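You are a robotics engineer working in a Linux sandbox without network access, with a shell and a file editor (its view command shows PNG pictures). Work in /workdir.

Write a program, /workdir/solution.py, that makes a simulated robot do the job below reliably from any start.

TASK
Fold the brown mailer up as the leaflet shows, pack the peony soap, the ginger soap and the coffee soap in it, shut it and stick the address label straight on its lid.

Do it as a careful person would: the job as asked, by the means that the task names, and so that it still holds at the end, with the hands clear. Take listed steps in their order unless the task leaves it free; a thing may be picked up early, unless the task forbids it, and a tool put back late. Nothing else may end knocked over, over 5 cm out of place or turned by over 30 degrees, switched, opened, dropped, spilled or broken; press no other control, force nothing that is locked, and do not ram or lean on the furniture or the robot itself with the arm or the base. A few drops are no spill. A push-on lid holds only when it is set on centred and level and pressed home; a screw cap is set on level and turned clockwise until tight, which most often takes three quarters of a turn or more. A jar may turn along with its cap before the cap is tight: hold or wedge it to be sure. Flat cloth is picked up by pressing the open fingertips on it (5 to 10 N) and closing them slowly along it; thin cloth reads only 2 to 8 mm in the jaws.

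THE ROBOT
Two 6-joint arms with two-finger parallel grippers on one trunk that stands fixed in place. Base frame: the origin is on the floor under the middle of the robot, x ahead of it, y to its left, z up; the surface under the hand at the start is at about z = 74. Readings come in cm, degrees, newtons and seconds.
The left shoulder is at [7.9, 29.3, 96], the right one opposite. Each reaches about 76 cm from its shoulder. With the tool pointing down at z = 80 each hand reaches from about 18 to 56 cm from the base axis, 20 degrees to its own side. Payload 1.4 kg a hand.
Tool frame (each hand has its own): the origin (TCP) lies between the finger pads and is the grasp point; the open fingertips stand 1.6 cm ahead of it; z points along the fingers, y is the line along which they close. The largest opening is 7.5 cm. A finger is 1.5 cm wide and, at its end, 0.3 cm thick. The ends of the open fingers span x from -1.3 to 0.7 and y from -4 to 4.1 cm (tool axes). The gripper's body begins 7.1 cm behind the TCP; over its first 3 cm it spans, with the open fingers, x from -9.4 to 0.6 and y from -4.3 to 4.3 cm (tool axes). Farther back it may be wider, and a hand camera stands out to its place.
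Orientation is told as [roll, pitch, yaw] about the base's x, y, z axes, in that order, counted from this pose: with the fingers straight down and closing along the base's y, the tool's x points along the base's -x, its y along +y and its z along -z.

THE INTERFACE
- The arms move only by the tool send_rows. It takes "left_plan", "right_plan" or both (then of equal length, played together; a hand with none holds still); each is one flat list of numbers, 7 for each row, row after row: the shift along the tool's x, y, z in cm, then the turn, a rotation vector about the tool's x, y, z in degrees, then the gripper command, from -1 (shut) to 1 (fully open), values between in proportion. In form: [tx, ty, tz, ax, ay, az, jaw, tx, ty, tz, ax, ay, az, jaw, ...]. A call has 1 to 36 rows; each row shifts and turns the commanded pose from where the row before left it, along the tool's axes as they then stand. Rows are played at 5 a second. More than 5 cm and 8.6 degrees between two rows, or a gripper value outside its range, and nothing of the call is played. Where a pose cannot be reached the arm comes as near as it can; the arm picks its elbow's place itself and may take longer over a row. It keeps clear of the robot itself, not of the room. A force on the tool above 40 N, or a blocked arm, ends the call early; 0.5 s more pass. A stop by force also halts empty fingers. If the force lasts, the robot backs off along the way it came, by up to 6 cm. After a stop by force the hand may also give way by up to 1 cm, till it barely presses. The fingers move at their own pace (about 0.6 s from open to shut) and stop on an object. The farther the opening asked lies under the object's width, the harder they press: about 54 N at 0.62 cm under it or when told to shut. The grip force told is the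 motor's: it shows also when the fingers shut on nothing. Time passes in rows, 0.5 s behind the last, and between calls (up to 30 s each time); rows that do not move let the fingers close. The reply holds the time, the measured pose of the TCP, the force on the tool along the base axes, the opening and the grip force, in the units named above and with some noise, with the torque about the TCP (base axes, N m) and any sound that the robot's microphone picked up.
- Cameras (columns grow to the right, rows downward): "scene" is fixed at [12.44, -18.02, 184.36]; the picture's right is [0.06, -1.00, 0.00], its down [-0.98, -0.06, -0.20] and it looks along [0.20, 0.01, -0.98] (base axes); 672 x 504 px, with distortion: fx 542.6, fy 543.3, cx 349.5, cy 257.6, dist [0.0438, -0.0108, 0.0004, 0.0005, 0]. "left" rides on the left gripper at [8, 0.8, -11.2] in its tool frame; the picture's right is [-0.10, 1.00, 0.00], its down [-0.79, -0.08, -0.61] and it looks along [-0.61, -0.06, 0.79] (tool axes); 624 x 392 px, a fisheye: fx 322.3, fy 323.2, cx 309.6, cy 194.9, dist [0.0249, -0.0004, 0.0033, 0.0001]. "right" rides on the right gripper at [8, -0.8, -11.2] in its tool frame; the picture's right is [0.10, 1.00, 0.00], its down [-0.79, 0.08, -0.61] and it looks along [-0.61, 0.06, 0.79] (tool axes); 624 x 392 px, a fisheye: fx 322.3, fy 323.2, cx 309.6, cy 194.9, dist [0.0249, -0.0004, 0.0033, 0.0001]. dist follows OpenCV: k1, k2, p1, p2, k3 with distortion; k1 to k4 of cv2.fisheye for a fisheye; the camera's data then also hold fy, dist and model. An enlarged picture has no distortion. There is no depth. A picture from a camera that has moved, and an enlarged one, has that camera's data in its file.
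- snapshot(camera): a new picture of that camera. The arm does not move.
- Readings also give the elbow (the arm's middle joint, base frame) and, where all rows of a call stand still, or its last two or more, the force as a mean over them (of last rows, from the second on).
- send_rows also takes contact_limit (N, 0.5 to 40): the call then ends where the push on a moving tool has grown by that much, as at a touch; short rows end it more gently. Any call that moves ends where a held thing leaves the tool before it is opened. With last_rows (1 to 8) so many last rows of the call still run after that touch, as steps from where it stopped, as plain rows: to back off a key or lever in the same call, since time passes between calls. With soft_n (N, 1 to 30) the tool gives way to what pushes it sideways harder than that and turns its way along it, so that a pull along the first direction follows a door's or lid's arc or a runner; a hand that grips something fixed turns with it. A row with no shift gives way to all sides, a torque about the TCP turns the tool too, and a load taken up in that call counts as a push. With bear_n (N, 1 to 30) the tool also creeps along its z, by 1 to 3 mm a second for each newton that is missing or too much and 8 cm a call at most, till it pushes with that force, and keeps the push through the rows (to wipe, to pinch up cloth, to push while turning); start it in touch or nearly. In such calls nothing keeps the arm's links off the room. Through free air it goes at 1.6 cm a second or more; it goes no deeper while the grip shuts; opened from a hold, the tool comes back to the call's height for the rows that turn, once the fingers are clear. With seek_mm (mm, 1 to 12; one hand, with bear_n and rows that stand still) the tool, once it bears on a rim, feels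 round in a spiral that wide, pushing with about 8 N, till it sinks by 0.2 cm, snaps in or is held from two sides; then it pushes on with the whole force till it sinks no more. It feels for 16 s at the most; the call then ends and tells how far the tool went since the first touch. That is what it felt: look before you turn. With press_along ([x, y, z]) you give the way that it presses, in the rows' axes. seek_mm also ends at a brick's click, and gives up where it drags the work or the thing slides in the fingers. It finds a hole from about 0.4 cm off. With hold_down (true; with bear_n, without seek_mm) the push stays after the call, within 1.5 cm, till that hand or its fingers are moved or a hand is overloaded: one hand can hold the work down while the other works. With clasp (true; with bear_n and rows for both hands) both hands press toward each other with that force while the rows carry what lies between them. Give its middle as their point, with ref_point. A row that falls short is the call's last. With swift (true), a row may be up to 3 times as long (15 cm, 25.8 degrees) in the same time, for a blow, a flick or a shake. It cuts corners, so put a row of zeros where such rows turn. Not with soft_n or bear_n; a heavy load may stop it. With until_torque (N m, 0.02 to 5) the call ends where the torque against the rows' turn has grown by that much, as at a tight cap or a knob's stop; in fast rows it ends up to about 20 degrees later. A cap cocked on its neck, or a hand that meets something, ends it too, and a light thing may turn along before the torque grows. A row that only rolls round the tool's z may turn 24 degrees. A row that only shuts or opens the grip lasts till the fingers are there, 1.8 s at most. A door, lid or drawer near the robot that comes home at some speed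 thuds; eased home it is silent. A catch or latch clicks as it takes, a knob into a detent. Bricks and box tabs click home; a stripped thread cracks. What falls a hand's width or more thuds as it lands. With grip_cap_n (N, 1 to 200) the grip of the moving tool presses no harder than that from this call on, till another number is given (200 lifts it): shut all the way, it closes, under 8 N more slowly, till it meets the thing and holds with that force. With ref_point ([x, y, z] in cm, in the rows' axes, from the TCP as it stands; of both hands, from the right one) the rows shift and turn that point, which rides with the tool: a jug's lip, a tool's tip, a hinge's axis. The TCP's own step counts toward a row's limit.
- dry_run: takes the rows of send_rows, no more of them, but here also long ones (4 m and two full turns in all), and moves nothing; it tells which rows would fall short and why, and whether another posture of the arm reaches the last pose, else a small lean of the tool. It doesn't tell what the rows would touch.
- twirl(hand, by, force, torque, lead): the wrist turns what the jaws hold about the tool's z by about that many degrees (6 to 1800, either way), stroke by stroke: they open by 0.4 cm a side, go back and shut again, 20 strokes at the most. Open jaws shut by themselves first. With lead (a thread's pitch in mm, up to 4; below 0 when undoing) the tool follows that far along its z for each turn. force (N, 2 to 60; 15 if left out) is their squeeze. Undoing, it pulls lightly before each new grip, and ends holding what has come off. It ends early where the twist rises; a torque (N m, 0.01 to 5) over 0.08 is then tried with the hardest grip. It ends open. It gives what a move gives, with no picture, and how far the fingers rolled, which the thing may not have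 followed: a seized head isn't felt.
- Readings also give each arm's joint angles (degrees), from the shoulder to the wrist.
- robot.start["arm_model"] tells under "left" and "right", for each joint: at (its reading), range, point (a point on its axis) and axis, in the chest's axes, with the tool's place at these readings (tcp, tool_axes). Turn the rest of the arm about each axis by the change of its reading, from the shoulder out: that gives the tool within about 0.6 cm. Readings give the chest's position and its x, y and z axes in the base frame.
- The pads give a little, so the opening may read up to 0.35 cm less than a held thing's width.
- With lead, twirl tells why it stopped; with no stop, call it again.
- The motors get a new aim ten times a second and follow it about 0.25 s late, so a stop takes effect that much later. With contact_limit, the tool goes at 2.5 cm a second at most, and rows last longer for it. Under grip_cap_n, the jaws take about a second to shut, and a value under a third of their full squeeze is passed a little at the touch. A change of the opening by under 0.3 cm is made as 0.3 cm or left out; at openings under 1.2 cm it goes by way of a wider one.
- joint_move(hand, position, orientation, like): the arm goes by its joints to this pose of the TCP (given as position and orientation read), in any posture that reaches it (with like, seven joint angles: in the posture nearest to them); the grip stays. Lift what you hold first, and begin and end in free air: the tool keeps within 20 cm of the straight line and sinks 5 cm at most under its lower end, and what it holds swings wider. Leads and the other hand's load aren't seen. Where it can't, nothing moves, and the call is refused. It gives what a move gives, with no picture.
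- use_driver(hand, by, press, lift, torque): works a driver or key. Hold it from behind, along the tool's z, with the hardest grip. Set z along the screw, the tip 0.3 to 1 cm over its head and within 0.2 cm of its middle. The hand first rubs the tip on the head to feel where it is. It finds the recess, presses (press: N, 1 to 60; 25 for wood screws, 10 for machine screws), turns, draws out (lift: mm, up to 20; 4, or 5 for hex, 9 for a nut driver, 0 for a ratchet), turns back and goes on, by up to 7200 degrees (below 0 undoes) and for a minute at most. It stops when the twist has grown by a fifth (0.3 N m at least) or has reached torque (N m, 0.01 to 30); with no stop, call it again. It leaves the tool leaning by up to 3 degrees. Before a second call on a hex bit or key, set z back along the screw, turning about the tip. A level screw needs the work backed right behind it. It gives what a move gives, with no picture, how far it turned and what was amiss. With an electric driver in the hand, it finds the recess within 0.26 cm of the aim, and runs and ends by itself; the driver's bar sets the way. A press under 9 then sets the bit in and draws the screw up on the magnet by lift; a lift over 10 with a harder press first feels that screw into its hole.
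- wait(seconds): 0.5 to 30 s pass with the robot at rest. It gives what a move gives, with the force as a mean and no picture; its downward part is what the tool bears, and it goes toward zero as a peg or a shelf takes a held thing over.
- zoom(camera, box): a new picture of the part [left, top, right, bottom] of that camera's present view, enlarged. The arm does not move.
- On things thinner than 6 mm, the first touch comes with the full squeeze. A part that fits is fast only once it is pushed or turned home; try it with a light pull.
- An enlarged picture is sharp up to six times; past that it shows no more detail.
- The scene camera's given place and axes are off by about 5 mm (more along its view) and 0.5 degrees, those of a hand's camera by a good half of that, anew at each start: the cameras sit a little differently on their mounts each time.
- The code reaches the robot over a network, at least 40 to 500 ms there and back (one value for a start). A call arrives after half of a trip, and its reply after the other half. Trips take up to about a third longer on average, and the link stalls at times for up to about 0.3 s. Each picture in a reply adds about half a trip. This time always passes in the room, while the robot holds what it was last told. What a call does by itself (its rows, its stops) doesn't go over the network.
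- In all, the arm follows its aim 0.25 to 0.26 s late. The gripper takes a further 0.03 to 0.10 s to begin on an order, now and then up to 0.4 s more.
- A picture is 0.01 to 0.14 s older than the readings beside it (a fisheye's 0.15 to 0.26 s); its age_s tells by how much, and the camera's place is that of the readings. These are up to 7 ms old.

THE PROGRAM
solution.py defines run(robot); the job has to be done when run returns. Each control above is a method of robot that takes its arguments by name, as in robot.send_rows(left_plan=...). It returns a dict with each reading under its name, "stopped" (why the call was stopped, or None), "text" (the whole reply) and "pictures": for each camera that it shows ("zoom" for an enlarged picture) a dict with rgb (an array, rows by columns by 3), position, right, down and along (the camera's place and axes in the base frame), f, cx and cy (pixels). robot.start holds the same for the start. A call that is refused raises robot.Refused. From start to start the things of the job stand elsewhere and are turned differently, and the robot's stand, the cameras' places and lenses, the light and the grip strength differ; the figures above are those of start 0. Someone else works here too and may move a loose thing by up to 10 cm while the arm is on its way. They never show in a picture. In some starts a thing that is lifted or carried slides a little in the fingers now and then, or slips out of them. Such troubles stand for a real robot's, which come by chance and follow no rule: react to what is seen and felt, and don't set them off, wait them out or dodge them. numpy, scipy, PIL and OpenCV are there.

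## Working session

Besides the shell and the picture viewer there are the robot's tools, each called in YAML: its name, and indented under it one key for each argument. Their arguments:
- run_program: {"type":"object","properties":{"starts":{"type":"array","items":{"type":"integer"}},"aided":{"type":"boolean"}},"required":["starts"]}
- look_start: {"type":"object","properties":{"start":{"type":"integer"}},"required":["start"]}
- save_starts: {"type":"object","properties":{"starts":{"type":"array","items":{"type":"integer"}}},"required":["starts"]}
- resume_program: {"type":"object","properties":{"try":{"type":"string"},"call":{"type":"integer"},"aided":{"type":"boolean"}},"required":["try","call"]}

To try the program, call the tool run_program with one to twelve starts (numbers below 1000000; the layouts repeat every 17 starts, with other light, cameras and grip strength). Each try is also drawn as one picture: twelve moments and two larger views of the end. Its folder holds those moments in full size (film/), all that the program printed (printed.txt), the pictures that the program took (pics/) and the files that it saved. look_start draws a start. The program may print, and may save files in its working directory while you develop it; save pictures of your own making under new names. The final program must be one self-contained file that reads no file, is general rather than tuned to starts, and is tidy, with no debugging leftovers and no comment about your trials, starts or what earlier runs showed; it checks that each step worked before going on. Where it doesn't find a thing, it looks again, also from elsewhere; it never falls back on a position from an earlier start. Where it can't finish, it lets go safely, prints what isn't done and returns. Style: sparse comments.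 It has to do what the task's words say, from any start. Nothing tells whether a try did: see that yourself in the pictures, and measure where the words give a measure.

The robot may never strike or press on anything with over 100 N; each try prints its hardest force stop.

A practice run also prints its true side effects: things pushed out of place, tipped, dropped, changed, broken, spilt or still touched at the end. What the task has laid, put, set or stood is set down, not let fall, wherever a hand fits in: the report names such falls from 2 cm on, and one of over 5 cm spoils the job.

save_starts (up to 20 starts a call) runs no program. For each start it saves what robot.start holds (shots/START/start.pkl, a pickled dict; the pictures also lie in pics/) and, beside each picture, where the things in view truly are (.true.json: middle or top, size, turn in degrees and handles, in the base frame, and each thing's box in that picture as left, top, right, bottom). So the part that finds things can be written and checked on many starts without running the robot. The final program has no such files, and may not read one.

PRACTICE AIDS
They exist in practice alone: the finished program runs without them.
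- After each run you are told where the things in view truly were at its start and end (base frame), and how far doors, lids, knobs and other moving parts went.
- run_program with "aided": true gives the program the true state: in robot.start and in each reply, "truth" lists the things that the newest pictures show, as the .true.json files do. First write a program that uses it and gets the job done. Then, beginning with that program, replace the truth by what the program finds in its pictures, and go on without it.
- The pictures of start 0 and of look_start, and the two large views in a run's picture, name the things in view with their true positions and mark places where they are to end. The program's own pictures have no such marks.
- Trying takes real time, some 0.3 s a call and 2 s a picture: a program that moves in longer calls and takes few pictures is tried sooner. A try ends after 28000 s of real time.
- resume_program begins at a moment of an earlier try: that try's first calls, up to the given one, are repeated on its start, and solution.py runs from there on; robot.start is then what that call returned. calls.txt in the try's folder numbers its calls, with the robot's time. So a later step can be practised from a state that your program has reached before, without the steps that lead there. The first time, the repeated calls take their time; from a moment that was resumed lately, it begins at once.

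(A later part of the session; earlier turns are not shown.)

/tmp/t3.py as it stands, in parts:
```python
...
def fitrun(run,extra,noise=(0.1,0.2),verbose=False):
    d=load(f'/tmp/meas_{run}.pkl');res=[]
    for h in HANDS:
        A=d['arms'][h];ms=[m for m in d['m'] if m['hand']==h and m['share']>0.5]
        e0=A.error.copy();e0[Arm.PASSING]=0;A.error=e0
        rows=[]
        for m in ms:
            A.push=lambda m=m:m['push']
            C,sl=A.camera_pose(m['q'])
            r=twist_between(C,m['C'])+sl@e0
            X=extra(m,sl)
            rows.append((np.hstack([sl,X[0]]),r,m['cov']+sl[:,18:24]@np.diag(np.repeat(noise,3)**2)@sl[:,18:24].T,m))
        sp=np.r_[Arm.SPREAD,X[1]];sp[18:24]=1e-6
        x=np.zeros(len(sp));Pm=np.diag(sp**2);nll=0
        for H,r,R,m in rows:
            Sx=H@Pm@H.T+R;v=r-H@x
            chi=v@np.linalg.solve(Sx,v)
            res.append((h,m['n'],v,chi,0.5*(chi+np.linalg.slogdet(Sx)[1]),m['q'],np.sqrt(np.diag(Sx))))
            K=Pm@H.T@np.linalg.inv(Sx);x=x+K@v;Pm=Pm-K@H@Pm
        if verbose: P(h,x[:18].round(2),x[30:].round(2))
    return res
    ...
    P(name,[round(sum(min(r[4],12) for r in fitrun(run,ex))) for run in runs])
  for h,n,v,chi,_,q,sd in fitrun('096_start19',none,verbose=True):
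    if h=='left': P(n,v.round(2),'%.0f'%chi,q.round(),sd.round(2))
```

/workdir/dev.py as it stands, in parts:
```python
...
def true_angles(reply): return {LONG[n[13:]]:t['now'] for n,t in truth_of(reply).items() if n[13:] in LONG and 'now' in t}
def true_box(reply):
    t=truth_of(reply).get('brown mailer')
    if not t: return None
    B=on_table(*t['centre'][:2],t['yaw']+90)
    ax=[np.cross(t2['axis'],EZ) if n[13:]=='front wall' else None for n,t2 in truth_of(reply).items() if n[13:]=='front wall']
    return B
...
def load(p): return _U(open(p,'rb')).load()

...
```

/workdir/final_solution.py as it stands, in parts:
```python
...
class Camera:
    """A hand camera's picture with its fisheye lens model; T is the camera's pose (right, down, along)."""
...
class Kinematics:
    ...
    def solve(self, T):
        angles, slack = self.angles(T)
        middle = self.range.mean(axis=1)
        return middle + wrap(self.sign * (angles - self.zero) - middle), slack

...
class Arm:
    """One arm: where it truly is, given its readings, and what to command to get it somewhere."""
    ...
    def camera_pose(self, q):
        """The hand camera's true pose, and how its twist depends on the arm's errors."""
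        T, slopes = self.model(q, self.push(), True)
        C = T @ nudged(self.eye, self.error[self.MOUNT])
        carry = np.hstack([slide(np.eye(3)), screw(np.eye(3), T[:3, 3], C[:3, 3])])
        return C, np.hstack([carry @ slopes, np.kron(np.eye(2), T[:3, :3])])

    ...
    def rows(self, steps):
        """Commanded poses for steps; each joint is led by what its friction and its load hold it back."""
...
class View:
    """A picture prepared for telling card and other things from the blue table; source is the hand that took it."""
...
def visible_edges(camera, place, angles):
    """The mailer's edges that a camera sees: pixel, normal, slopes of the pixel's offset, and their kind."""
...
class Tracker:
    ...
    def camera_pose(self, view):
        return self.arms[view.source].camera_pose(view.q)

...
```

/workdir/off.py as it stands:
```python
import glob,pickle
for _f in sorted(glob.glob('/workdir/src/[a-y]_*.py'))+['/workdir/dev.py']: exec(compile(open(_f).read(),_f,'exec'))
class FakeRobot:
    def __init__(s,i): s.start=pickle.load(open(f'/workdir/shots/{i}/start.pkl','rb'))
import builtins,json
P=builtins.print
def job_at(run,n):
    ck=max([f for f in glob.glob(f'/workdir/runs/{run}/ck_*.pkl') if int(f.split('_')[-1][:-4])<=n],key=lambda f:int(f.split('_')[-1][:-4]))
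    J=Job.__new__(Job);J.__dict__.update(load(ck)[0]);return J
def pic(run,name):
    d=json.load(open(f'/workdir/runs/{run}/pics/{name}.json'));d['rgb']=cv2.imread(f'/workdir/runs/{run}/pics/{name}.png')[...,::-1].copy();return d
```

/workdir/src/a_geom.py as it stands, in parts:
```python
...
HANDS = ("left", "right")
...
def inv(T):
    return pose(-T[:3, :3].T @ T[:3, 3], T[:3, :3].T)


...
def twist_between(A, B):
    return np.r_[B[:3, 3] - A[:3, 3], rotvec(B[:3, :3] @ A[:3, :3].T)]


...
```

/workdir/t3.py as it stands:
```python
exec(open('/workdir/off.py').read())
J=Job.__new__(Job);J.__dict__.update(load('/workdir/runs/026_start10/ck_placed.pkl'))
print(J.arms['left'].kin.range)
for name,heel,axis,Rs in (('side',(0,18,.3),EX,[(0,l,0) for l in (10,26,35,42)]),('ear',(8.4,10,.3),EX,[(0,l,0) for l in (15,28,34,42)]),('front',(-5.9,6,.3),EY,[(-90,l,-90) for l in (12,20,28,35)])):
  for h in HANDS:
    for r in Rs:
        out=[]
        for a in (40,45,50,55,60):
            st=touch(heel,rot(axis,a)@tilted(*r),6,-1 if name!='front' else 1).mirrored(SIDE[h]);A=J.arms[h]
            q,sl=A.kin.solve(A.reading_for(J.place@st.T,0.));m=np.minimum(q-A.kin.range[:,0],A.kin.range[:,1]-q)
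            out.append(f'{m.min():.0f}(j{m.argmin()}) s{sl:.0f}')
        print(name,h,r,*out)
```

```bash
cd /workdir && cat > /tmp/t5.py <<'E'
__name__='x';exec(open('/tmp/t3.py').read())
def batch(run,h,extra,show=False):
    d=load(f'/tmp/meas_{run}.pkl');A=d['arms'][h];ms=[m for m in d['m'] if m['hand']==h and m['share']>0.55]
    e0=A.error.copy();e0[Arm.PASSING]=0;A.error=e0;rows=[]
    for m in ms:
        A.push=lambda m=m:m['push']
        C,sl=A.camera_pose(m['q']);r=twist_between(C,m['C'])+sl@e0;X=extra(m,sl)
        rows.append((np.hstack([sl,X[0]]),r,m['cov']+sl[:,18:24]@np.diag(np.repeat((.08,.15),3)**2)@sl[:,18:24].T,m))
    sp=np.r_[Arm.SPREAD,X[1]];sp[18:24]=1e-6;w=np.ones(len(rows))
    for _ in range(5):
        I=np.diag(1/sp**2)+sum(k*H.T@np.linalg.solve(R,H) for k,(H,r,R,m) in zip(w,rows))
        x=np.linalg.solve(I,sum(k*H.T@np.linalg.solve(R,r) for k,(H,r,R,m) in zip(w,rows)))
        chi=np.array([(r-H@x)@np.linalg.solve(R,r-H@x) for H,r,R,m in rows]);w=1/(1+chi/15)
    P(run,h,'chi %.1f'%np.mean(np.minimum(chi,30)),x[:6].round(1),x[6:9].round(1),x[9:12].round(1),x[12:15].round(1),x[30:].round(2))
    if show:
        for c,(H,r,R,m) in zip(chi,rows): P(m['n'],'%.2f'%m['share'],(r-H@x).round(2),'%.0f'%c,m['q'].round(),m['push'].round(1))
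play=lambda m,sl:(sl[:,:6]*m['push'],[.4]*6)
batch('096_start19','left',none,True)
batch('096_start19','left',play,True)
for run in runs:
    for h in HANDS: batch(run,h,play)
E
time python3 /tmp/t5.py
```

```text
096_start19 left chi 6.1 [ 0.1 -0.6  0.3 -3.   0.2  0.1] [ 0.5 -0.1  0.2] [-0.3 -0.1 -0.4] [-0.7 -0.1  0.1] []
41 0.96 [ 0.82  0.14  0.95  0.26 -1.81 -0.04] 386 [-3. 70. 29. 64. 67.  2.] [ 0.3 -1.   1.  -0.9 -1.   0.9]
47 0.98 [-0.35 -0.18  0.19  0.29 -0.27  0.4 ] 6 [-16.  27. 102.  38.  63. -11.] [-0.2 -1.  -1.   1.  -1.   0.9]
50 0.66 [ 0.43  0.08  1.05  0.36 -1.24 -0.28] 100 [-7. 70. 28. 80. 81. -6.] [ 0.5 -1.   1.  -1.   1.   1. ]
56 0.96 [ 0.09 -0.01  0.04  0.19 -0.11 -0.3 ] 4 [  4.  16. 114.  44.  83.   5.] [-0.9 -1.  -1.   1.   1.  -0.9]
59 0.73 [-0.2   0.29  0.79  0.7  -0.81 -0.54] 46 [-5. 63. 40. 73. 82. -4.] [-0.6  1.  -0.6  1.  -1.  -0.9]
65 0.96 [ 0.12  0.15  0.06  0.01 -0.1  -0.34] 4 [ -4.  25. 101.  49.  81.  -2.] [-0.9 -1.  -1.   1.  -1.   0.7]
68 0.95 [ 0.11  0.11 -0.1  -0.09 -0.08 -0.48] 3 [-6. 38. 86. 53. 82. -5.] [-0.5  1.  -1.   0.8  1.  -0.9]
74 0.95 [ 0.08  0.04  0.04 -0.11  0.04  0.02] 1 [ -4.  25. 101.  49.  81.  -2.] [-0.5 -1.  -1.   1.  -0.9  0.9]
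77 0.95 [ 0.07  0.06 -0.05 -0.17  0.16 -0.04] 1 [-5. 31. 96. 50. 82. -4.] [-0.6  1.  -0.9 -0.8  1.  -0.9]
83 0.95 [-0.12  0.01  0.08  0.03  0.02  0.23] 2 [ -4.  25. 101.  49.  82.  -3.] [-0.9 -1.  -1.   0.9 -1.  -0.9]
86 0.98 [ 0.03 -0.09  0.05  0.05  0.04 -0.08] 1 [ -5.  17. 108.  49.  77. -77.] [-0.6 -1.   1.   1.  -1.  -0.9]
89 0.96 [-0.05 -0.04 -0.01  0.03  0.01  0.08] 0 [ -2.  26.  99.  52.  81. -15.] [ 0.3  1.  -1.   1.   1.   1. ]
92 0.96 [-0.02 -0.05  0.07  0.08  0.14  0.06] 1 [  -5.   14.  122.   30.   65. -104.] [-0.9 -1.   1.  -1.  -1.  -1. ]
95 0.98 [-0.03 -0.09  0.    0.08 -0.07  0.01] 1 [ -6.  21. 104.  48.  73. -57.] [-0.4  1.  -1.   1.   1.   0.9]
98 0.98 [ 0.03 -0.    0.01  0.27  0.08  0.11] 2 [ 28.  22. 129.  14.  69. -52.] [ 0.2  1.   0.8 -1.  -0.9  1. ]
106 0.99 [ 0.07 -0.02  0.01  0.06  0.06  0.1 ] 1 [ 28.  15. 126.  24.  69. -52.] [ 0.7 -1.   1.  -1.   1.   0.9]
108 0.90 [-0.35 -0.16  0.21  0.18 -0.29  0.3 ] 8 [-2. 45. 91. 33. 88.  5.] [-0.6  1.   0.8 -1.   1.   0.9]
116 0.92 [-0.02 -0.1   0.07  0.18 -0.18 -0.34] 3 [-2. 40. 85. 42. 88.  4.] [ 0.1 -1.   1.   0.9 -1.  -1. ]
118 0.89 [ 0.23  0.24  0.   -0.31  0.44 -0.37] 5 [-16.  34. 109.  31.  86.  -8.] [ 0.4  1.   0.9 -1.  -1.  -1. ]
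124 0.91 [ 0.2   0.13 -0.1  -0.34  0.11 -0.25] 4 [-15.  26. 107.  39.  86.  -8.] [-0.1 -1.  -1.   0.9 -1.  -1. ]
128 0.89 [-0.19  0.07 -0.09 -0.04 -0.33 -0.16] 2 [ 31.  62.  61.  40. 108.  34.] [-0.7  1.   0.5 -1.   1.  -1. ]
136 0.90 [-0.1   0.12 -0.04 -0.24 -0.29  0.26] 4 [ 32.  58.  56.  47. 107.  33.] [ 0.7  1.  -1.   1.   1.  -0.9]
138 0.75 [ 0.22 -0.06 -0.03 -0.11  0.34  0.52] 5 [ 45.  64.  55.  48. 110.  47.] [-0.6  1.   0.2 -0.7  1.   0.9]
141 0.92 [-0.19 -0.21  0.09  0.34  0.    0.34] 4 [-3. 38. 86. 53. 82. -1.] [ 0.5  1.   1.  -0.6 -1.  -1. ]
146 0.74 [ 0.09 -0.05 -0.   -0.17  0.37  0.19] 4 [ 45.  67.  50.  51. 111.  48.] [ 0.4  1.  -1.  -0.4 -0.9 -0.9]
154 0.81 [ 0.06  0.04  0.01 -0.18  0.37  0.17] 3 [ 46.  65.  42.  61. 111.  48.] [ 0.6  1.  -1.   1.   1.  -0.3]
156 0.79 [ 0.04  0.07  0.09 -0.01  0.33 -0.08] 0 [ 44.  64.  52.  48. 107.  34.] [-0.4  1.   1.  -1.  -0.9 -1. ]
164 0.79 [ 0.28 -0.02  0.22 -0.18  0.59  0.37] 4 [ 45.  63.  48.  53. 107.  35.] [ 0.4  1.  -1.   1.   1.  -0.9]
167 0.92 [-0.17 -0.24  0.11  0.36 -0.13  0.32] 4 [-1. 45. 73. 58. 82.  0.] [ 0.8  1.  -1.   1.  -1.  -1. ]
178 0.77 [ 0.56 -0.44  1.08 -1.96 -1.11 -0.31] 360 [ 46.  75.  24.  67. 110.  45.] [ 0.5  1.  -1.   1.   1.  -0.9]
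181 0.89 [ 0.01  0.03  0.02  0.19  0.09 -0.17] 2 [  1.  27. 102.  46.  82.   2.] [-0.1  0.9  0.2  0.7 -1.  -1. ]
187 0.90 [-0.05 -0.12  0.02  0.18 -0.17  0.1 ] 1 [ -4.  25. 102.  50.  81.  -3.] [ 0.6 -1.  -1.   1.  -0.9  0.8]
193 0.91 [-0.06 -0.08  0.02  0.26  0.06 -0.15] 3 [-1. 29. 99. 48. 82.  1.] [ 0.   1.   0.5 -0.7 -1.  -1. ]
096_start19 left chi 6.0 [ 0.1 -0.4 -0.  -3.2  0.2  0.1] [0.1 0.6 0.2] [-0.3 -0.1 -0.3] [-0.6 -0.1  0. ] [-0.02  0.12  0.03 -0.   -0.04  0.03]
41 0.96 [ 0.75  0.14  0.75  0.23 -1.66 -0.08] 294 [-3. 70. 29. 64. 67.  2.] [ 0.3 -1.   1.  -0.9 -1.   0.9]
47 0.98 [-0.34 -0.16  0.14  0.23 -0.16  0.36] 4 [-16.  27. 102.  38.  63. -11.] [-0.2 -1.  -1.   1.  -1.   0.9]
50 0.66 [ 0.36  0.09  0.87  0.38 -1.02 -0.32] 68 [-7. 70. 28. 80. 81. -6.] [ 0.5 -1.   1.  -1.   1.   1. ]
56 0.96 [ 0.12 -0.01  0.03  0.24 -0.01 -0.26] 3 [  4.  16. 114.  44.  83.   5.] [-0.9 -1.  -1.   1.   1.  -0.9]
59 0.73 [-0.25  0.29  0.76  0.66 -0.8  -0.52] 45 [-5. 63. 40. 73. 82. -4.] [-0.6  1.  -0.6  1.  -1.  -0.9]
65 0.96 [ 0.13  0.16  0.01 -0.03  0.03 -0.36] 2 [ -4.  25. 101.  49.  81.  -2.] [-0.9 -1.  -1.   1.  -1.   0.7]
68 0.95 [ 0.1   0.12 -0.08 -0.04 -0.12 -0.45] 2 [-6. 38. 86. 53. 82. -5.] [-0.5  1.  -1.   0.8  1.  -0.9]
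74 0.95 [ 0.09  0.05 -0.01 -0.15  0.18 -0.01] 1 [ -4.  25. 101.  49.  81.  -2.] [-0.5 -1.  -1.   1.  -0.9  0.9]
77 0.95 [ 0.07  0.07 -0.02 -0.13  0.11 -0.01] 1 [-5. 31. 96. 50. 82. -4.] [-0.6  1.  -0.9 -0.8  1.  -0.9]
83 0.95 [-0.11  0.01  0.03 -0.01  0.16  0.26] 2 [ -4.  25. 101.  49.  82.  -3.] [-0.9 -1.  -1.   0.9 -1.  -0.9]
86 0.98 [ 0.03 -0.09  0.03  0.02  0.12 -0.06] 1 [ -5.  17. 108.  49.  77. -77.] [-0.6 -1.   1.   1.  -1.  -0.9]
89 0.96 [-0.05 -0.03  0.04  0.08 -0.07  0.04] 0 [ -2.  26.  99.  52.  81. -15.] [ 0.3  1.  -1.   1.   1.   1. ]
92 0.96 [-0.01 -0.02  0.05  0.06  0.18  0.07] 1 [  -5.   14.  122.   30.   65. -104.] [-0.9 -1.   1.  -1.  -1.  -1. ]
95 0.98 [-0.03 -0.07  0.09  0.14 -0.19 -0.01] 2 [ -6.  21. 104.  48.  73. -57.] [-0.4  1.  -1.   1.   1.   0.9]
98 0.98 [ 0.02 -0.04  0.06  0.2  -0.01  0.06] 0 [ 28.  22. 129.  14.  69. -52.] [ 0.2  1.   0.8 -1.  -0.9  1. ]
106 0.99 [ 0.07 -0.05  0.    0.13  0.08  0.06] 1 [ 28.  15. 126.  24.  69. -52.] [ 0.7 -1.   1.  -1.   1.   0.9]
108 0.90 [-0.33 -0.14  0.22  0.23 -0.35  0.29] 8 [-2. 45. 91. 33. 88.  5.] [-0.6  1.   0.8 -1.   1.   0.9]
116 0.92 [ 0.   -0.1  -0.03  0.14 -0.05 -0.34] 3 [-2. 40. 85. 42. 88.  4.] [ 0.1 -1.   1.   0.9 -1.  -1. ]
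118 0.89 [ 0.24  0.24  0.03 -0.33  0.37 -0.37] 5 [-16.  34. 109.  31.  86.  -8.] [ 0.4  1.   0.9 -1.  -1.  -1. ]
124 0.91 [ 0.2   0.13 -0.16 -0.42  0.26 -0.24] 6 [-15.  26. 107.  39.  86.  -8.] [-0.1 -1.  -1.   0.9 -1.  -1. ]
128 0.89 [-0.17  0.07 -0.11 -0.03 -0.42 -0.12] 2 [ 31.  62.  61.  40. 108.  34.] [-0.7  1.   0.5 -1.   1.  -1. ]
136 0.90 [-0.1   0.11 -0.06 -0.22 -0.36  0.27] 3 [ 32.  58.  56.  47. 107.  33.] [ 0.7  1.  -1.   1.   1.  -0.9]
138 0.75 [ 0.22 -0.05 -0.06 -0.08  0.27  0.5 ] 5 [ 45.  64.  55.  48. 110.  47.] [-0.6  1.   0.2 -0.7  1.   0.9]
141 0.92 [-0.17 -0.22  0.12  0.31 -0.09  0.35] 4 [-3. 38. 86. 53. 82. -1.] [ 0.5  1.   1.  -0.6 -1.  -1. ]
146 0.74 [ 0.05 -0.04 -0.04 -0.19  0.37  0.18] 5 [ 45.  67.  50.  51. 111.  48.] [ 0.4  1.  -1.  -0.4 -0.9 -0.9]
154 0.81 [ 0.04  0.05 -0.03 -0.15  0.31  0.17] 4 [ 46.  65.  42.  61. 111.  48.] [ 0.6  1.  -1.   1.   1.  -0.3]
156 0.79 [ 0.03  0.05  0.07 -0.08  0.28 -0.07] 0 [ 44.  64.  52.  48. 107.  34.] [-0.4  1.   1.  -1.  -0.9 -1. ]
164 0.79 [ 0.26 -0.03  0.18 -0.16  0.53  0.39] 3 [ 45.  63.  48.  53. 107.  35.] [ 0.4  1.  -1.   1.   1.  -0.9]
167 0.92 [-0.18 -0.25  0.12  0.33 -0.15  0.32] 4 [-1. 45. 73. 58. 82.  0.] [ 0.8  1.  -1.   1.  -1.  -1. ]
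178 0.77 [ 0.51 -0.42  1.03 -1.92 -1.16 -0.29] 338 [ 46.  75.  24.  67. 110.  45.] [ 0.5  1.  -1.   1.   1.  -0.9]
181 0.89 [ 0.03  0.02  0.07  0.15 -0.02 -0.16] 1 [  1.  27. 102.  46.  82.   2.] [-0.1  0.9  0.2  0.7 -1.  -1. ]
187 0.90 [-0.04 -0.12 -0.03  0.14 -0.03  0.05] 1 [ -4.  25. 102.  50.  81.  -3.] [ 0.6 -1.  -1.   1.  -0.9  0.8]
193 0.91 [-0.04 -0.09  0.06  0.23 -0.06 -0.13] 2 [-1. 29. 99. 48. 82.  1.] [ 0.   1.   0.5 -0.7 -1.  -1. ]
096_start19 left chi 6.0 [ 0.1 -0.4 -0.  -3.2  0.2  0.1] [0.1 0.6 0.2] [-0.3 -0.1 -0.3] [-0.6 -0.1  0. ] [-0.02  0.12  0.03 -0.   -0.04  0.03]
096_start19 right chi 2.8 [-0.8  1.2 -0.5  3.1 -1.4 -1.2] [-0.3  0.3  0.5] [-0.2  0.   0. ] [ 1.1  0.2 -0.1] [-0.02 -0.02  0.05 -0.    0.04  0.05]
096_start20 left chi 3.9 [ 1.1  0.6 -0.3 -2.8  3.3 -6.1] [0.2 0.4 0.2] [-0.1 -0.1 -0.2] [-0.8 -0.7  0.4] [ 0.01  0.03  0.02 -0.11  0.02 -0.  ]
096_start20 right chi 5.8 [ 0.1 -0.9  0.6  1.5  0.1  0.1] [0.9 0.2 0. ] [ 0.2 -0.  -0.2] [ 1.1  0.1 -0.3] [-0.04 -0.01  0.03 -0.08  0.04 -0.02]
096_start22 left chi 5.2 [-0.1 -0.7  0.3  2.1  0.8  1.7] [0.4 0.  0.8] [-0.2 -0.2 -0.3] [ 1.3 -0.2 -0.5] [-0.06 -0.    0.04 -0.08  0.04 -0.06]
096_start22 right chi 4.0 [ 0.6 -0.2  0.7 -0.3  1.2  0.9] [0.2 0.3 0.1] [ 0.1  0.  -0.2] [ 0.5  0.1 -0. ] [ 0.    0.    0.01 -0.01  0.05  0.04]
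096_start24 left chi 7.4 [ 0.1 -0.2 -0.1 -0.8  0.7  3.5] [0.2 0.7 0.4] [-0.1 -0.3 -0.1] [ 0.2 -0.1  0. ] [ 0.02  0.02  0.06 -0.09 -0.02  0.  ]
096_start24 right chi 7.7 [ 0.1 -0.9  1.1 -2.1 -0.5  0. ] [0.9 0.1 0.3] [ 0.  -0.1 -0.5] [0.3 0.1 0.1] [-0.02  0.03  0.03 -0.06  0.03  0.12]
096_start27 left chi 4.6 [ 0.3 -1.3  1.1 -3.8  1.5  2.5] [0.7 0.4 0. ] [ 0.  -0.1 -0.1] [-0.6 -0.3  0. ] [-0.01  0.03  0.08 -0.04  0.   -0.01]
096_start27 right chi 6.8 [-0.7 -1.3  1.2  0.6 -1.   1.2] [ 0.9 -0.2  0.3] [ 0.  -0.2 -0.4] [ 1.   0.3 -0.3] [-0.03  0.02  0.03 -0.09  0.08  0.04]
096_start28 left chi 5.8 [-0.5 -0.6 -0.3  1.1 -0.3 -2.2] [0.7 0.3 0.8] [-0.1 -0.2 -0.4] [ 0.9 -0.5 -0.3] [-0.01 -0.    0.06 -0.02  0.08  0.02]
096_start28 right chi 5.0 [ 0.4  0.6 -0.5 -4.4  0.6  0.9] [ 0.3  0.  -0.1] [-0.  -0.2 -0.4] [-1.6 -0.1 -0.1] [ 0.01  0.06  0.08 -0.05  0.04  0.03]
096_start32 left chi 5.8 [-0.  -0.6 -0.6  2.3  0.1 -2. ] [0.6 0.8 1. ] [-0.  -0.1 -0.3] [ 1.2 -0.3 -0.4] [ 0.    0.01  0.05 -0.08 -0.01  0.01]
096_start32 right chi 7.7 [-0.6 -0.4  0.  -1.1 -1.6 -2.6] [0.6 0.3 0.1] [ 0.  -0.  -0.3] [-0.1  0.1 -0.2] [ 0.    0.01  0.05 -0.07  0.08  0.05]
096_start48 left chi 5.6 [-0.1 -0.1 -0.1  1.5  0.3 -1. ] [0.2 0.2 1. ] [-0.1 -0.2 -0.3] [ 1.1 -0.2 -0.3] [-0.03  0.02  0.08 -0.02  0.03  0.02]
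096_start48 right chi 6.7 [-0.4 -0.6  0.9 -2.7 -1.6  1.6] [0.6 0.2 0.6] [ 0.1 -0.  -0.3] [-0.4 -0.4  0.2] [ 0.01 -0.03  0.05  0.02  0.01  0.05]
real	0m1.101s
user	0m1.181s
sys	0m0.068s
```

```bash
cd /workdir && cat > /tmp/t6.py <<'E'
exec(open('/workdir/off.py').read())
for run in ('096_start19',):
  for f in sorted(glob.glob(f'runs/{run}/look_*.pkl')):
    d=load(f);T=d['track']
    for h,p in d['raw'].items():
        A=T.arms[h];C=Camera(p).T@inv(A.eye)
        if h=='left': P(f[-7:-4],h,twist_between(A.read,C).round(2),'aim',twist_between(A.read,A.aim).round(1),A.q.round(),np.array(T.arms.reply[h+'_joint angles']),p.get('age_s'))
E
python3 /tmp/t6.py; sed -n 36,60p runs/096_start19/calls.txt | cut -c1-200
```

```text
041 left [-0.05 -0.06 -0.08  0.01  0.11 -0.04] aim [ 0.2 -0.3  1.3 -0.9 -1.2  0.1] [-3. 70. 29. 64. 67.  2.] [-2.8 69.8  0.  28.9 64.1 66.9  1.7] 0.241
047 left [ 0.02 -0.03 -0.01 -0.04  0.07 -0.1 ] aim [ 0.5 -0.   1.2 -0.3 -1.3  0.3] [-16.  27. 102.  38.  63. -11.] [-16.1  26.8   0.  101.7  37.8  62.7 -11.3] 0.25
050 left [-0.03  0.01 -0.03  0.05  0.08 -0.03] aim [ 0.1  0.   0.6  0.9 -0.9  0.6] [-7. 70. 28. 80. 81. -6.] [-6.5 70.2  0.  28.2 79.9 81.4 -6. ] 0.223
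056 left [-0.08 -0.02 -0.01  0.06  0.13  0.01] aim [ 0.5  0.4  0.8  0.5 -1.3  0. ] [  4.  16. 114.  44.  83.   5.] [  3.8  15.8   0.  114.   43.6  83.2   4.7] 0.249
059 left [-0.05 -0.02 -0.07 -0.02  0.2   0.02] aim [-0.8 -0.1 -1.3 -1.1  2.7 -0.3] [-5. 63. 41. 72. 82. -4.] [-5.  63.1  0.  40.7 72.4 81.9 -3.9] 0.22
065 left [-0.03  0.01 -0.01 -0.02  0.15 -0.04] aim [ 0.6  0.1  1.  -0.6 -1.2  0.5] [ -4.  25. 101.  49.  81.  -2.] [ -3.9  25.    0.  101.1  48.5  81.   -2.1] 0.225
068 left [-0.01 -0.01 -0.01 -0.   -0.02 -0.02] aim [-0.1  0.4 -0.5  0.7  0.8 -0.2] [-6. 38. 86. 53. 82. -5.] [-5.8 38.1  0.  85.9 53.1 81.5 -4.8] 0.238
074 left [-0.05 -0.04 -0.02 -0.01  0.1  -0.06] aim [ 0.5 -0.   1.  -0.4 -1.4  0.6] [ -4.  25. 101.  48.  81.  -2.] [ -3.9  25.2   0.  100.9  48.5  81.4  -2.2] 0.224
077 left [-0.01 -0.02  0.    0.04  0.   -0.03] aim [ 0.2  0.4 -0.4  0.6  0.  -0.2] [-5. 31. 96. 50. 82. -4.] [-4.6 31.3  0.  96.3 49.5 81.8 -3.5] 0.234
083 left [-0.02 -0.04  0.02  0.01  0.13  0.06] aim [ 0.4  0.2  1.  -0.4 -1.5 -0.1] [ -4.  25. 101.  48.  82.  -3.] [ -4.   25.1   0.  100.8  48.5  81.6  -2.8] 0.226
086 left [-0.02  0.01 -0.04  0.11  0.08 -0.05] aim [-0.4 -0.1  0.4 -0.5 -0.1 -0.4] [ -5.  17. 108.  49.  77. -77.] [ -4.5  17.4   0.  108.1  49.1  77.1 -76.8] 0.224
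089 left [-0.02  0.01  0.02 -0.04  0.02  0.02] aim [ 0.1  0.1 -0.1  0.7  0.6  0.6] [ -2.  26.  99.  52.  81. -15.] [ -2.1  26.2   0.   98.6  52.4  81.2 -15. ] 0.222
092 left [-0.02 -0.01 -0.03  0.06  0.03 -0.04] aim [ 0.1 -0.   0.3 -0.8 -1.3 -0.7] [  -5.   14.  122.   30.   65. -104.] [  -4.7   13.7    0.   122.3   29.8   65.  -104. ] 0.232
095 left [-0.03 -0.02 -0.03  0.05  0.14  0.01] aim [ 0.1  0.3 -0.1  0.5  0.8  0.7] [ -6.  20. 104.  48.  73. -57.] [ -6.3  20.5   0.  104.2  47.7  72.6 -57.4] 0.25
098 left [ 0.03 -0.05 -0.01  0.03 -0.06  0.02] aim [-0.2 -0.1 -0.5 -0.3  0.6  0.3] [ 28.  22. 129.  14.  69. -53.] [ 28.4  22.4   0.  129.1  13.6  68.7 -52.4] 0.218
106 left [-0.01  0.03 -0.05  0.17 -0.1  -0.  ] aim [ 0.1  0.   0.3  0.  -1.5  0.4] [ 28.  15. 126.  25.  69. -53.] [ 28.1  14.9   0.  125.6  24.5  68.6 -52.5] 0.238
108 left [ 0.03 -0.03 -0.04 -0.01 -0.07  0.  ] aim [-0.2  0.3 -0.7  0.7  0.3  0.8] [-2. 45. 91. 33. 88.  5.] [-2.  44.9  0.  90.5 33.2 88.2  4.9] 0.224
116 left [-0.01 -0.07  0.   -0.09 -0.01 -0.01] aim [-0.4 -0.2  0.8 -0.6 -0.3 -0.9] [-2. 40. 85. 42. 88.  4.] [-2.3 40.3  0.  85.5 42.  88.3  4.1] 0.24
118 left [ 0.05  0.   -0.03  0.09 -0.12  0.02] aim [ 0.  -0.2 -0.6 -0.6 -0.2 -0.8] [-16.  34. 109.  32.  86.  -8.] [-15.7  33.6   0.  108.7  31.5  85.8  -8.2] 0.246
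124 left [ 0.   -0.05  0.01 -0.11  0.02 -0.05] aim [ 0.7  0.   1.1 -0.2 -1.9 -0.8] [-15.  26. 107.  39.  86.  -8.] [-15.1  26.4   0.  107.1  39.4  86.2  -7.7] 0.232
126 left [ 0.03 -0.02 -0.02 -0.03 -0.01 -0.05] aim [-0.   0.3 -0.9  0.9 -0.2  0.5] [ 32.  61.  60.  46. 105.  36.] [ 32.3  61.5   0.   60.1  46.2 104.6  35.7] 0.24
128 left [ 0.02 -0.02 -0.04 -0.01 -0.02 -0.06] aim [ 0.1  0.6 -0.8  1.3 -0.  -0.1] [ 31.  62.  61.  40. 108.  34.] [ 31.4  62.3   0.   60.5  39.7 107.8  33.8] 0.242
136 left [-0.02 -0.01  0.01  0.15  0.01 -0.01] aim [-0.1  0.3 -0.6  1.9  0.2 -0.2] [ 32.  58.  56.  47. 107.  33.] [ 32.1  58.4   0.   56.1  47.1 107.3  33.5] 0.229
138 left [ 0.01 -0.06  0.   -0.04 -0.01 -0.03] aim [ 0.1  0.5 -0.9  1.1 -0.1  0.9] [ 45.  64.  56.  48. 111.  47.] [ 45.4  64.3   0.   55.5  48.1 110.5  47.3] 0.22
141 left [-0.03 -0.   -0.01 -0.03  0.03 -0.03] aim [-0.5 -0.3 -0.6 -0.9  1.  -0.8] [-3. 38. 86. 53. 82. -1.] [-2.8 37.7  0.  85.6 52.7 82.1 -1.2] 0.226
144 left [-0.01 -0.03 -0.04 -0.01  0.   -0.02] aim [ 0.3  0.5 -0.9  0.9 -0.6  0.7] [ 47.  62.  60.  47. 111.  50.] [ 47.4  61.8   0.   59.8  47.2 111.1  49.9] 0.228
146 left [ 0.02 -0.05 -0.02 -0.08 -0.09 -0.09] aim [-0.2 -0.1 -1.   0.3  0.7 -0.7] [ 45.  67.  50.  52. 111.  48.] [ 45.1  67.2   0.   49.9  51.4 111.   47.8] 0.236
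154 left [ 0.    0.02  0.03  0.12  0.01 -0.04] aim [-0.   0.3 -0.6  1.6 -0.1 -0. ] [ 46.  65.  42.  60. 111.  48.] [ 46.1  65.4   0.   41.9  60.5 110.6  48.2] 0.226
156 left [ 0.01 -0.01 -0.01  0.    0.01 -0.06] aim [-0.2  0.2 -1.1  0.4  0.8 -0.6] [ 44.  64.  53.  48. 107.  34.] [ 44.4  63.6   0.   52.6  47.8 106.7  34.2] 0.219
164 left [-0.03  0.05 -0.02  0.22  0.05  0.04] aim [ 0.1  0.2 -0.7  1.8 -0.  -0.2] [ 45.  62.  48.  53. 107.  35.] [ 45.2  62.6   0.   47.6  53.3 106.7  34.8] 0.242
167 left [ 0.01 -0.01 -0.02 -0.02  0.03 -0.03] aim [ 0.  -0.4 -0.6 -0.7  0.9 -1. ] [-1. 45. 74. 57. 82.  0.] [-1.4 45.3  0.  73.5 57.5 82.2  0.4] 0.242
170 left [ 0.01 -0.02 -0.03  0.01 -0.06 -0.02] aim [ 0.3  0.3 -1.   0.9 -0.4  0.9] [ 47.  69.  43.  57. 112.  51.] [ 46.9  69.1   0.   42.9  57.4 111.7  51.3] 0.221
178 left [-0.02  0.04 -0.07  0.15  0.02  0.02] aim [-0.2  0.6 -0.6  2.3  0.4 -0.3] [ 46.  75.  24.  67. 110.  45.] [ 45.8  74.7   0.   24.3  67.1 109.9  45.1] 0.222
181 left [ 0.   -0.01 -0.    0.01  0.04 -0.01] aim [-0.3 -0.1 -0.3 -0.7  0.8 -0.8] [  1.  27. 102.  46.  82.   2.] [  0.6  26.8   0.  102.2  46.1  82.4   2.2] 0.228
187 left [-0.06 -0.01 -0.01 -0.03  0.1  -0.01] aim [ 0.5 -0.2  1.1 -0.3 -1.4  0.1] [ -4.  25. 102.  50.  81.  -3.] [ -3.6  24.7   0.  102.3  49.8  80.9  -2.6] 0.243
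190 left [ 0.02 -0.02 -0.   -0.07 -0.06 -0.07] aim [ 0.2  0.6 -1.2  1.4  0.1  0.6] [ 46.  68.  46.  60. 105.  51.] [ 46.1  67.9   0.   46.3  59.7 104.9  51. ] 0.221
193 left [ 0.    0.01  0.01  0.02  0.01 -0.02] aim [-0.2 -0.2 -0.6 -0.7  0.8 -0.6] [-1. 29. 99. 48. 82.  1.] [-0.7 28.7  0.  99.2 47.8 82.2  0.8] 0.223
196 left [ 0.03 -0.04  0.   -0.02 -0.1   0.03] aim [ 0.1  0.3 -1.   1.  -0.5  0.5] [ 46.  68.  46.  60. 105.  51.] [ 45.7  68.4   0.   45.7  60.2 104.9  50.8] 0.231
36 118.9 s send_rows
37 121.0 s send_rows
38 123.1 s send_rows
39 133.0 s send_rows
40 133.3 s snapshot
41 133.8 s snapshot
42 136.8 s send_rows
43 138.4 s send_rows
44 143.0 s send_rows
45 145.8 s send_rows
46 146.1 s snapshot
47 146.7 s snapshot
48 155.6 s send_rows
49 155.9 s snapshot
50 156.4 s snapshot
51 159.3 s send_rows
52 161.2 s send_rows
53 166.6 s send_rows
54 169.2 s send_rows
55 169.6 s snapshot
56 170.1 s snapshot
57 179.6 s send_rows
58 179.9 s snapshot
59 180.5 s snapshot
60 183.4 s send_rows
```

```bash
cd /workdir && cat > /tmp/t7.py <<'E'
__name__='x';exec(open('/tmp/t3.py').read())
for run in runs:
  for h in HANDS:
    d=load(f'/tmp/meas_{run}.pkl');A=d['arms'][h];ms=[m for m in d['m'] if m['hand']==h and m['share']>0.55]
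    e0=A.error.copy();e0[Arm.PASSING]=0;A.error=e0;rows=[]
    for m in ms:
        A.push=lambda m=m:m['push']
        C,sl=A.camera_pose(m['q']);r=twist_between(C,m['C'])+sl@e0
        rows.append((sl,r,m['cov']+sl[:,18:24]@np.diag(np.repeat((.08,.15),3)**2)@sl[:,18:24].T,m))
    sp=Arm.SPREAD.copy();sp[18:24]=1e-6;w=np.ones(len(rows));use=np.array([r[3]['q'][2]>55 for r in rows])
    for _ in range(5):
        w=w*use
        I=np.diag(1/sp**2)+sum(k*H.T@np.linalg.solve(R,H) for k,(H,r,R,m) in zip(w,rows))
        x=np.linalg.solve(I,sum(k*H.T@np.linalg.solve(R,r) for k,(H,r,R,m) in zip(w,rows)))
        chi=np.array([(r-H@x)@np.linalg.solve(R,r-H@x) for H,r,R,m in rows]);w=1/(1+chi/15)
    for c,(H,r,R,m) in zip(chi,rows):
        if m['q'][2]<55 or c>25: P(run[9:],h[0],m['n'],'%.2f'%m['share'],(r-H@x).round(2),'%.0f'%c,m['q'].round(),m['push'].round(1)[1:4])
E
time python3 /tmp/t7.py
```

```text
19 l 41 0.96 [ 0.92  0.18  1.02  0.24 -1.82 -0.05] 437 [-3. 70. 29. 64. 67.  2.] [-1.   1.  -0.9]
19 l 50 0.66 [ 0.54  0.13  1.13  0.33 -1.28 -0.26] 114 [-7. 70. 28. 80. 81. -6.] [-1.  1. -1.]
19 l 59 0.73 [-0.11  0.33  0.85  0.66 -0.83 -0.53] 50 [-5. 63. 40. 73. 82. -4.] [ 1.  -0.6  1. ]
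19 l 146 0.74 [ 0.16 -0.09  0.06 -0.24  0.48  0.22] 6 [ 45.  67.  50.  51. 111.  48.] [ 1.  -1.  -0.4]
19 l 154 0.81 [ 0.16 -0.03  0.08 -0.24  0.49  0.21] 4 [ 46.  65.  42.  61. 111.  48.] [ 1. -1.  1.]
19 l 156 0.79 [ 0.1   0.03  0.14 -0.04  0.43 -0.06] 1 [ 44.  64.  52.  48. 107.  34.] [ 1.  1. -1.]
19 l 164 0.79 [ 0.36 -0.06  0.27 -0.2   0.7   0.4 ] 6 [ 45.  63.  48.  53. 107.  35.] [ 1. -1.  1.]
19 l 178 0.77 [ 0.67 -0.53  1.18 -2.01 -0.99 -0.27] 408 [ 46.  75.  24.  67. 110.  45.] [ 1. -1.  1.]
19 r 47 0.98 [-0.47  0.05  0.16 -0.08 -0.04  0.18] 20 [33. 63. 38. 45. 82. 35.] [-1. -1.  1.]
19 r 65 0.96 [-0.21  0.11  0.04  0.03 -0.15 -0.43] 3 [37. 52. 55. 60. 89. 37.] [-1. -1.  1.]
19 r 74 0.95 [-0.07  0.07  0.09 -0.09 -0.06 -0.12] 1 [37. 52. 54. 61. 89. 38.] [-1.  -1.   0.9]
19 r 89 0.96 [-0.14  0.02 -0.02 -0.05 -0.17 -0.1 ] 1 [39. 53. 51. 63. 87. 13.] [ 1.  -1.   0.9]
19 r 141 0.92 [-0.19  0.08  0.19 -0.16 -0.16 -0.03] 4 [35. 60. 45. 62. 88. 34.] [ 1. -1.  1.]
19 r 167 0.92 [-0.24  0.07  0.21 -0.36 -0.13 -0.1 ] 5 [33. 61. 42. 64. 88. 33.] [ 0.9  1.  -0.6]
19 r 193 0.91 [-0.33  0.24  0.31 -0.26 -0.04 -0.58] 7 [34. 55. 54. 58. 88. 34.] [ 1. -1.  1.]
20 l 81 0.92 [ 0.05  0.14  0.1  -0.41  0.02 -0.18] 4 [ 41.  59.  50.  55. 101.  37.] [ 1.  -0.9  0.8]
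22 l 70 0.92 [ 0.03  0.13  0.07 -0.27 -0.27  0.06] 3 [ 36.  57.  54.  56. 100.  35.] [ 1. -1.  1.]
22 l 250 0.78 [-0.33  0.36 -0.22 -0.84 -0.53  0.27] 31 [-28.  11. 116.  39.  65. -57.] [ 1. -1.  1.]
22 r 386 0.82 [ 0.36  0.29 -0.58  0.27  0.55  0.01] 28 [ 34.  20.  93.  55.  72. -59.] [-1.   1.   0.9]
24 l 82 0.91 [0.06 0.25 0.08 0.12 0.15 0.01] 8 [ 45.  67.  48.  44. 108.  30.] [ 0.4  1.  -1. ]
24 l 90 0.90 [ 0.17  0.28  0.1  -0.27  0.02 -0.16] 8 [ 45.  64.  43.  51. 108.  30.] [ 1. -1.  1.]
24 l 102 0.79 [0.33 0.1  0.11 0.2  0.34 0.04] 12 [ 57.  65.  50.  49. 110.  41.] [ 1. -1. -1.]
24 l 110 0.81 [ 0.26  0.13 -0.15 -0.05  0.06 -0.38] 11 [ 57.  63.  44.  57. 110.  41.] [ 1. -1.  1.]
24 l 282 0.77 [-0.07  0.57 -0.26 -0.77 -0.66 -0.66] 32 [ -9.  12. 116.  35.  68. -44.] [ 1. -1.  1.]
24 l 408 0.62 [ 0.36 -0.99 -0.16  1.24 -0.52 -0.36] 95 [ 17.  14.  99.  56.  60. -69.] [ 1. -1.  1.]
24 l 417 0.58 [ 0.41 -0.05 -0.49  0.44 -0.48 -0.27] 61 [ 18.  16.  96.  56.  60. -69.] [ 1. -1.  1.]
24 l 425 0.58 [ 0.03 -0.43 -0.87 -0.05 -0.65  0.4 ] 75 [ 16.  19.  93.  58.  60. -71.] [ 1. -1.  1.]
24 l 434 0.60 [-0.01  0.02 -0.53  0.27 -0.63  0.31] 51 [ 17.  20.  91.  58.  60. -70.] [-1.   1.   0.9]
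24 r 408 0.62 [-0.25  0.58 -0.69 -0.14 -0.49 -0.81] 61 [ 15.  11. 102.  56.  61. -66.] [-1.   0.9  1. ]
24 r 417 0.58 [-0.17  0.59 -0.35 -0.42 -0.73 -0.68] 46 [ 13.  12. 101.  58.  61. -68.] [ 1.  -1.   0.8]
24 r 425 0.58 [ 0.01  0.49 -0.58 -0.19 -0.56 -0.19] 46 [ 15.  15.  97.  57.  61. -66.] [-1.  1.  0.]
24 r 434 0.60 [-0.09  0.59 -0.33 -0.4  -0.75 -0.09] 36 [ 13.  16.  96.  59.  61. -68.] [ 1. -1.  1.]
27 r 428 0.76 [ 0.22  0.33 -0.71  0.67  0.1  -0.16] 37 [ 29.  18.  96.  52.  75. -57.] [-1.   0.4  1. ]
28 l 106 0.91 [ 0.03  0.12  0.06 -0.2  -0.49  0.01] 6 [ 42.  57.  54.  51. 106.  39.] [ 1.  -0.9  1. ]
28 l 306 0.78 [-0.36  0.33 -0.14 -0.88 -0.55  0.09] 34 [-22.  11. 117.  37.  67. -47.] [ 1. -1.  1.]
28 r 28 0.96 [-0.74 -0.29 -0.03 -0.09 -0.11 -0.52] 44 [ 31.  62.  35.  80.  82. -10.] [1.  1.  0.1]
28 r 34 0.93 [-0.46 -0.12  0.07 -0.04 -0.31 -0.4 ] 8 [ 28.  52.  53.  67.  74. -51.] [ 1.  -1.   0.8]
28 r 161 0.88 [-0.25 -0.22 -0.03 -0.15 -0.03 -0.43] 20 [41. 65. 48. 68. 93. 44.] [ 1.   0.9 -1. ]
28 r 441 0.75 [ 0.02  0.33 -0.59  0.47  0.17 -0.64] 34 [ 29.  22.  93.  58.  73. -58.] [-1.  1.  1.]
32 l 281 0.80 [-0.37  0.35 -0.12 -0.69 -0.76  0.15] 32 [-21.   9. 118.  36.  67. -45.] [ 1. -1.  1.]
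32 r 33 0.96 [-0.07  0.04  0.24  0.07 -0.04 -0.42] 9 [26. 58. 52. 63. 88. 28.] [ 1. -1.  1.]
32 r 424 0.79 [ 0.05  0.19 -1.06  1.37 -0.08 -0.18] 49 [ 32.  22.  92.  55.  75. -57.] [-1.  -0.8  1. ]
48 l 69 0.92 [ 0.03 -0.16  0.15  0.11  0.24  0.14] 2 [ 3. 56. 48. 67. 83.  4.] [-1.  -0.1  0.6]
48 l 78 0.93 [-0.07 -0.13  0.05  0.07  0.11  0.41] 2 [ 3. 57. 46. 67. 82.  4.] [-1.   0.9  0.2]
48 l 132 0.84 [-0.07 -0.1   0.09  0.05  0.2   0.4 ] 2 [ 3. 55. 54. 62. 82.  4.] [-1.   1.  -0.4]
48 l 362 0.84 [-0.17  0.42  0.13 -0.65 -0.11 -0.03] 29 [-27.   9. 120.  34.  68. -42.] [ 1. -1.  1.]
48 l 480 0.81 [-0.12  0.04  0.01  0.04  0.14 -0.03] 3 [ 15.  36.  54.  75.  51. -76.] [ 1. -1.  1.]
48 l 485 0.55 [-0.48 -0.05 -0.28  0.25  0.52  0.23] 21 [ 22.  48.  53.  75.  49. -68.] [ 1.  1. -1.]
48 r 24 0.91 [-0.52 -0.17  0.18 -0.03 -0.27 -0.56] 12 [ 28.  64.  29.  79.  80. -77.] [1.  1.  0.7]
48 r 27 0.89 [-0.59 -0.05  0.19 -0.12 -0.22 -0.58] 20 [ 29.  70.  21.  83.  84. -16.] [ 1. -1.  1.]
48 r 33 0.87 [-0.42  0.01  0.31 -0.04 -0.43 -0.61] 15 [ 26.  66.  21.  80.  75. -58.] [ 1. -1.  1.]
48 r 63 0.90 [-0.21 -0.    0.22 -0.22 -0.04 -0.54] 10 [26. 59. 50. 56. 84. 25.] [ 1.  -0.4  0.4]
48 r 536 0.77 [-0.83 -0.02 -0.63 -1.51  0.58 -0.09] 275 [ 34.  42.  62.  67.  75. -58.] [-1.  -1.  -0.4]
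real	0m1.018s
user	0m1.112s
sys	0m0.072s
```

```bash
cd /workdir && cat > /tmp/t8.py <<'E'
__name__='x';exec(open('/tmp/t3.py').read())
run='096_start19';h='left'
d=load(f'/tmp/meas_{run}.pkl');A=d['arms'][h];ms=[m for m in d['m'] if m['hand']==h and m['share']>0.55]
e0=A.error.copy();e0[Arm.PASSING]=0;A.error=e0;rows=[]
for m in ms:
    A.push=lambda m=m:m['push']
    C,sl=A.camera_pose(m['q']);r=twist_between(C,m['C'])+sl@e0
    rows.append((sl,r,m['cov']+sl[:,18:24]@np.diag(np.repeat((.08,.15),3)**2)@sl[:,18:24].T,m))
sp=Arm.SPREAD.copy();sp[18:24]=1e-6;w=np.array([r[3]['q'][2]>55 for r in rows])
I=np.diag(1/sp**2)+sum(k*H.T@np.linalg.solve(R,H) for k,(H,r,R,m) in zip(w,rows))
x=np.linalg.solve(I,sum(k*H.T@np.linalg.solve(R,r) for k,(H,r,R,m) in zip(w,rows)))
ims=[]
for n in (41,59):
    L=load(f'runs/{run}/look_{n:03d}.pkl');T=L['track'];B=true_box({'truth':L['truth']});ta=true_angles({'truth':L['truth']})
    T.arms[h].error=x.copy();v=View(h,L['raw'][h],T.arms)
    im=np.ascontiguousarray(v.camera.rgb.copy())
    for C,col in ((v.camera.T,(255,0,0)),([m for m in ms if m['n']==n][0]['C'],(0,255,0))):
        v.camera.T=C
        for uv in visible_edges(v.camera,B,{**T.angles,**ta})[0]: cv2.circle(im,tuple(np.int32(uv)),1,col,-1)
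    ims.append(im);P(n,[(t['name'],t['centre'],t.get('size')) for t in L['truth'] if 'centre' in t and 'mailer:' not in t['name']][:12])
cv2.imwrite('/tmp/m.png',np.hstack(ims)[...,::-1])
E
python3 /tmp/t8.py
```

```text
41 [('brown mailer', [51.0, 20.3, 74.1], [21.6, 11.8, 0.3]), ('peony soap', [30.0, 45.9, 75.0], [7.6, 4.6, 2.0]), ('ginger soap', [40.1, 48.2, 75.0], [7.6, 4.6, 2.0]), ('coffee soap', [53.7, 48.3, 75.0], [7.6, 4.6, 2.0]), ('address label', [38.8, -21.5, 81.6], [9.0, 6.0, 0.0]), ('brown mailer lid', [44.3, 3.1, 74.1], None), ('brown mailer front wall', [54.4, 28.9, 74.1], None), ('brown mailer left front ear', [66.6, 24.0, 74.1], None), ('brown mailer tuck flap', [41.1, -5.0, 74.1], None), ('brown mailer back wall', [47.6, 11.6, 74.1], None), ('brown mailer right lid wing', [32.9, 7.6, 74.1], None), ('brown mailer left outer wall', [64.3, 15.1, 74.1], None)]
59 [('brown mailer', [45.2, 20.8, 74.2], [21.6, 11.8, 0.3]), ('peony soap', [30.0, 45.9, 75.0], [7.6, 4.6, 2.0]), ('ginger soap', [40.1, 48.2, 75.0], [7.6, 4.6, 2.0]), ('coffee soap', [53.7, 48.3, 75.0], [7.6, 4.6, 2.0]), ('address label', [38.8, -21.5, 81.6], [9.0, 6.0, 0.0]), ('brown mailer left outer wall', [54.3, 31.8, 74.2], None), ('brown mailer left wall top', [56.7, 34.7, 74.2], None), ('brown mailer right outer wall', [36.1, 9.9, 74.2], None), ('brown mailer right wall top', [33.7, 7.0, 74.2], None), ('brown mailer left inner wall', [59.1, 37.5, 74.2], None), ('brown mailer left front ear', [46.6, 36.8, 74.2], None), ('brown mailer right inner wall', [31.3, 4.2, 74.2], None)]
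```

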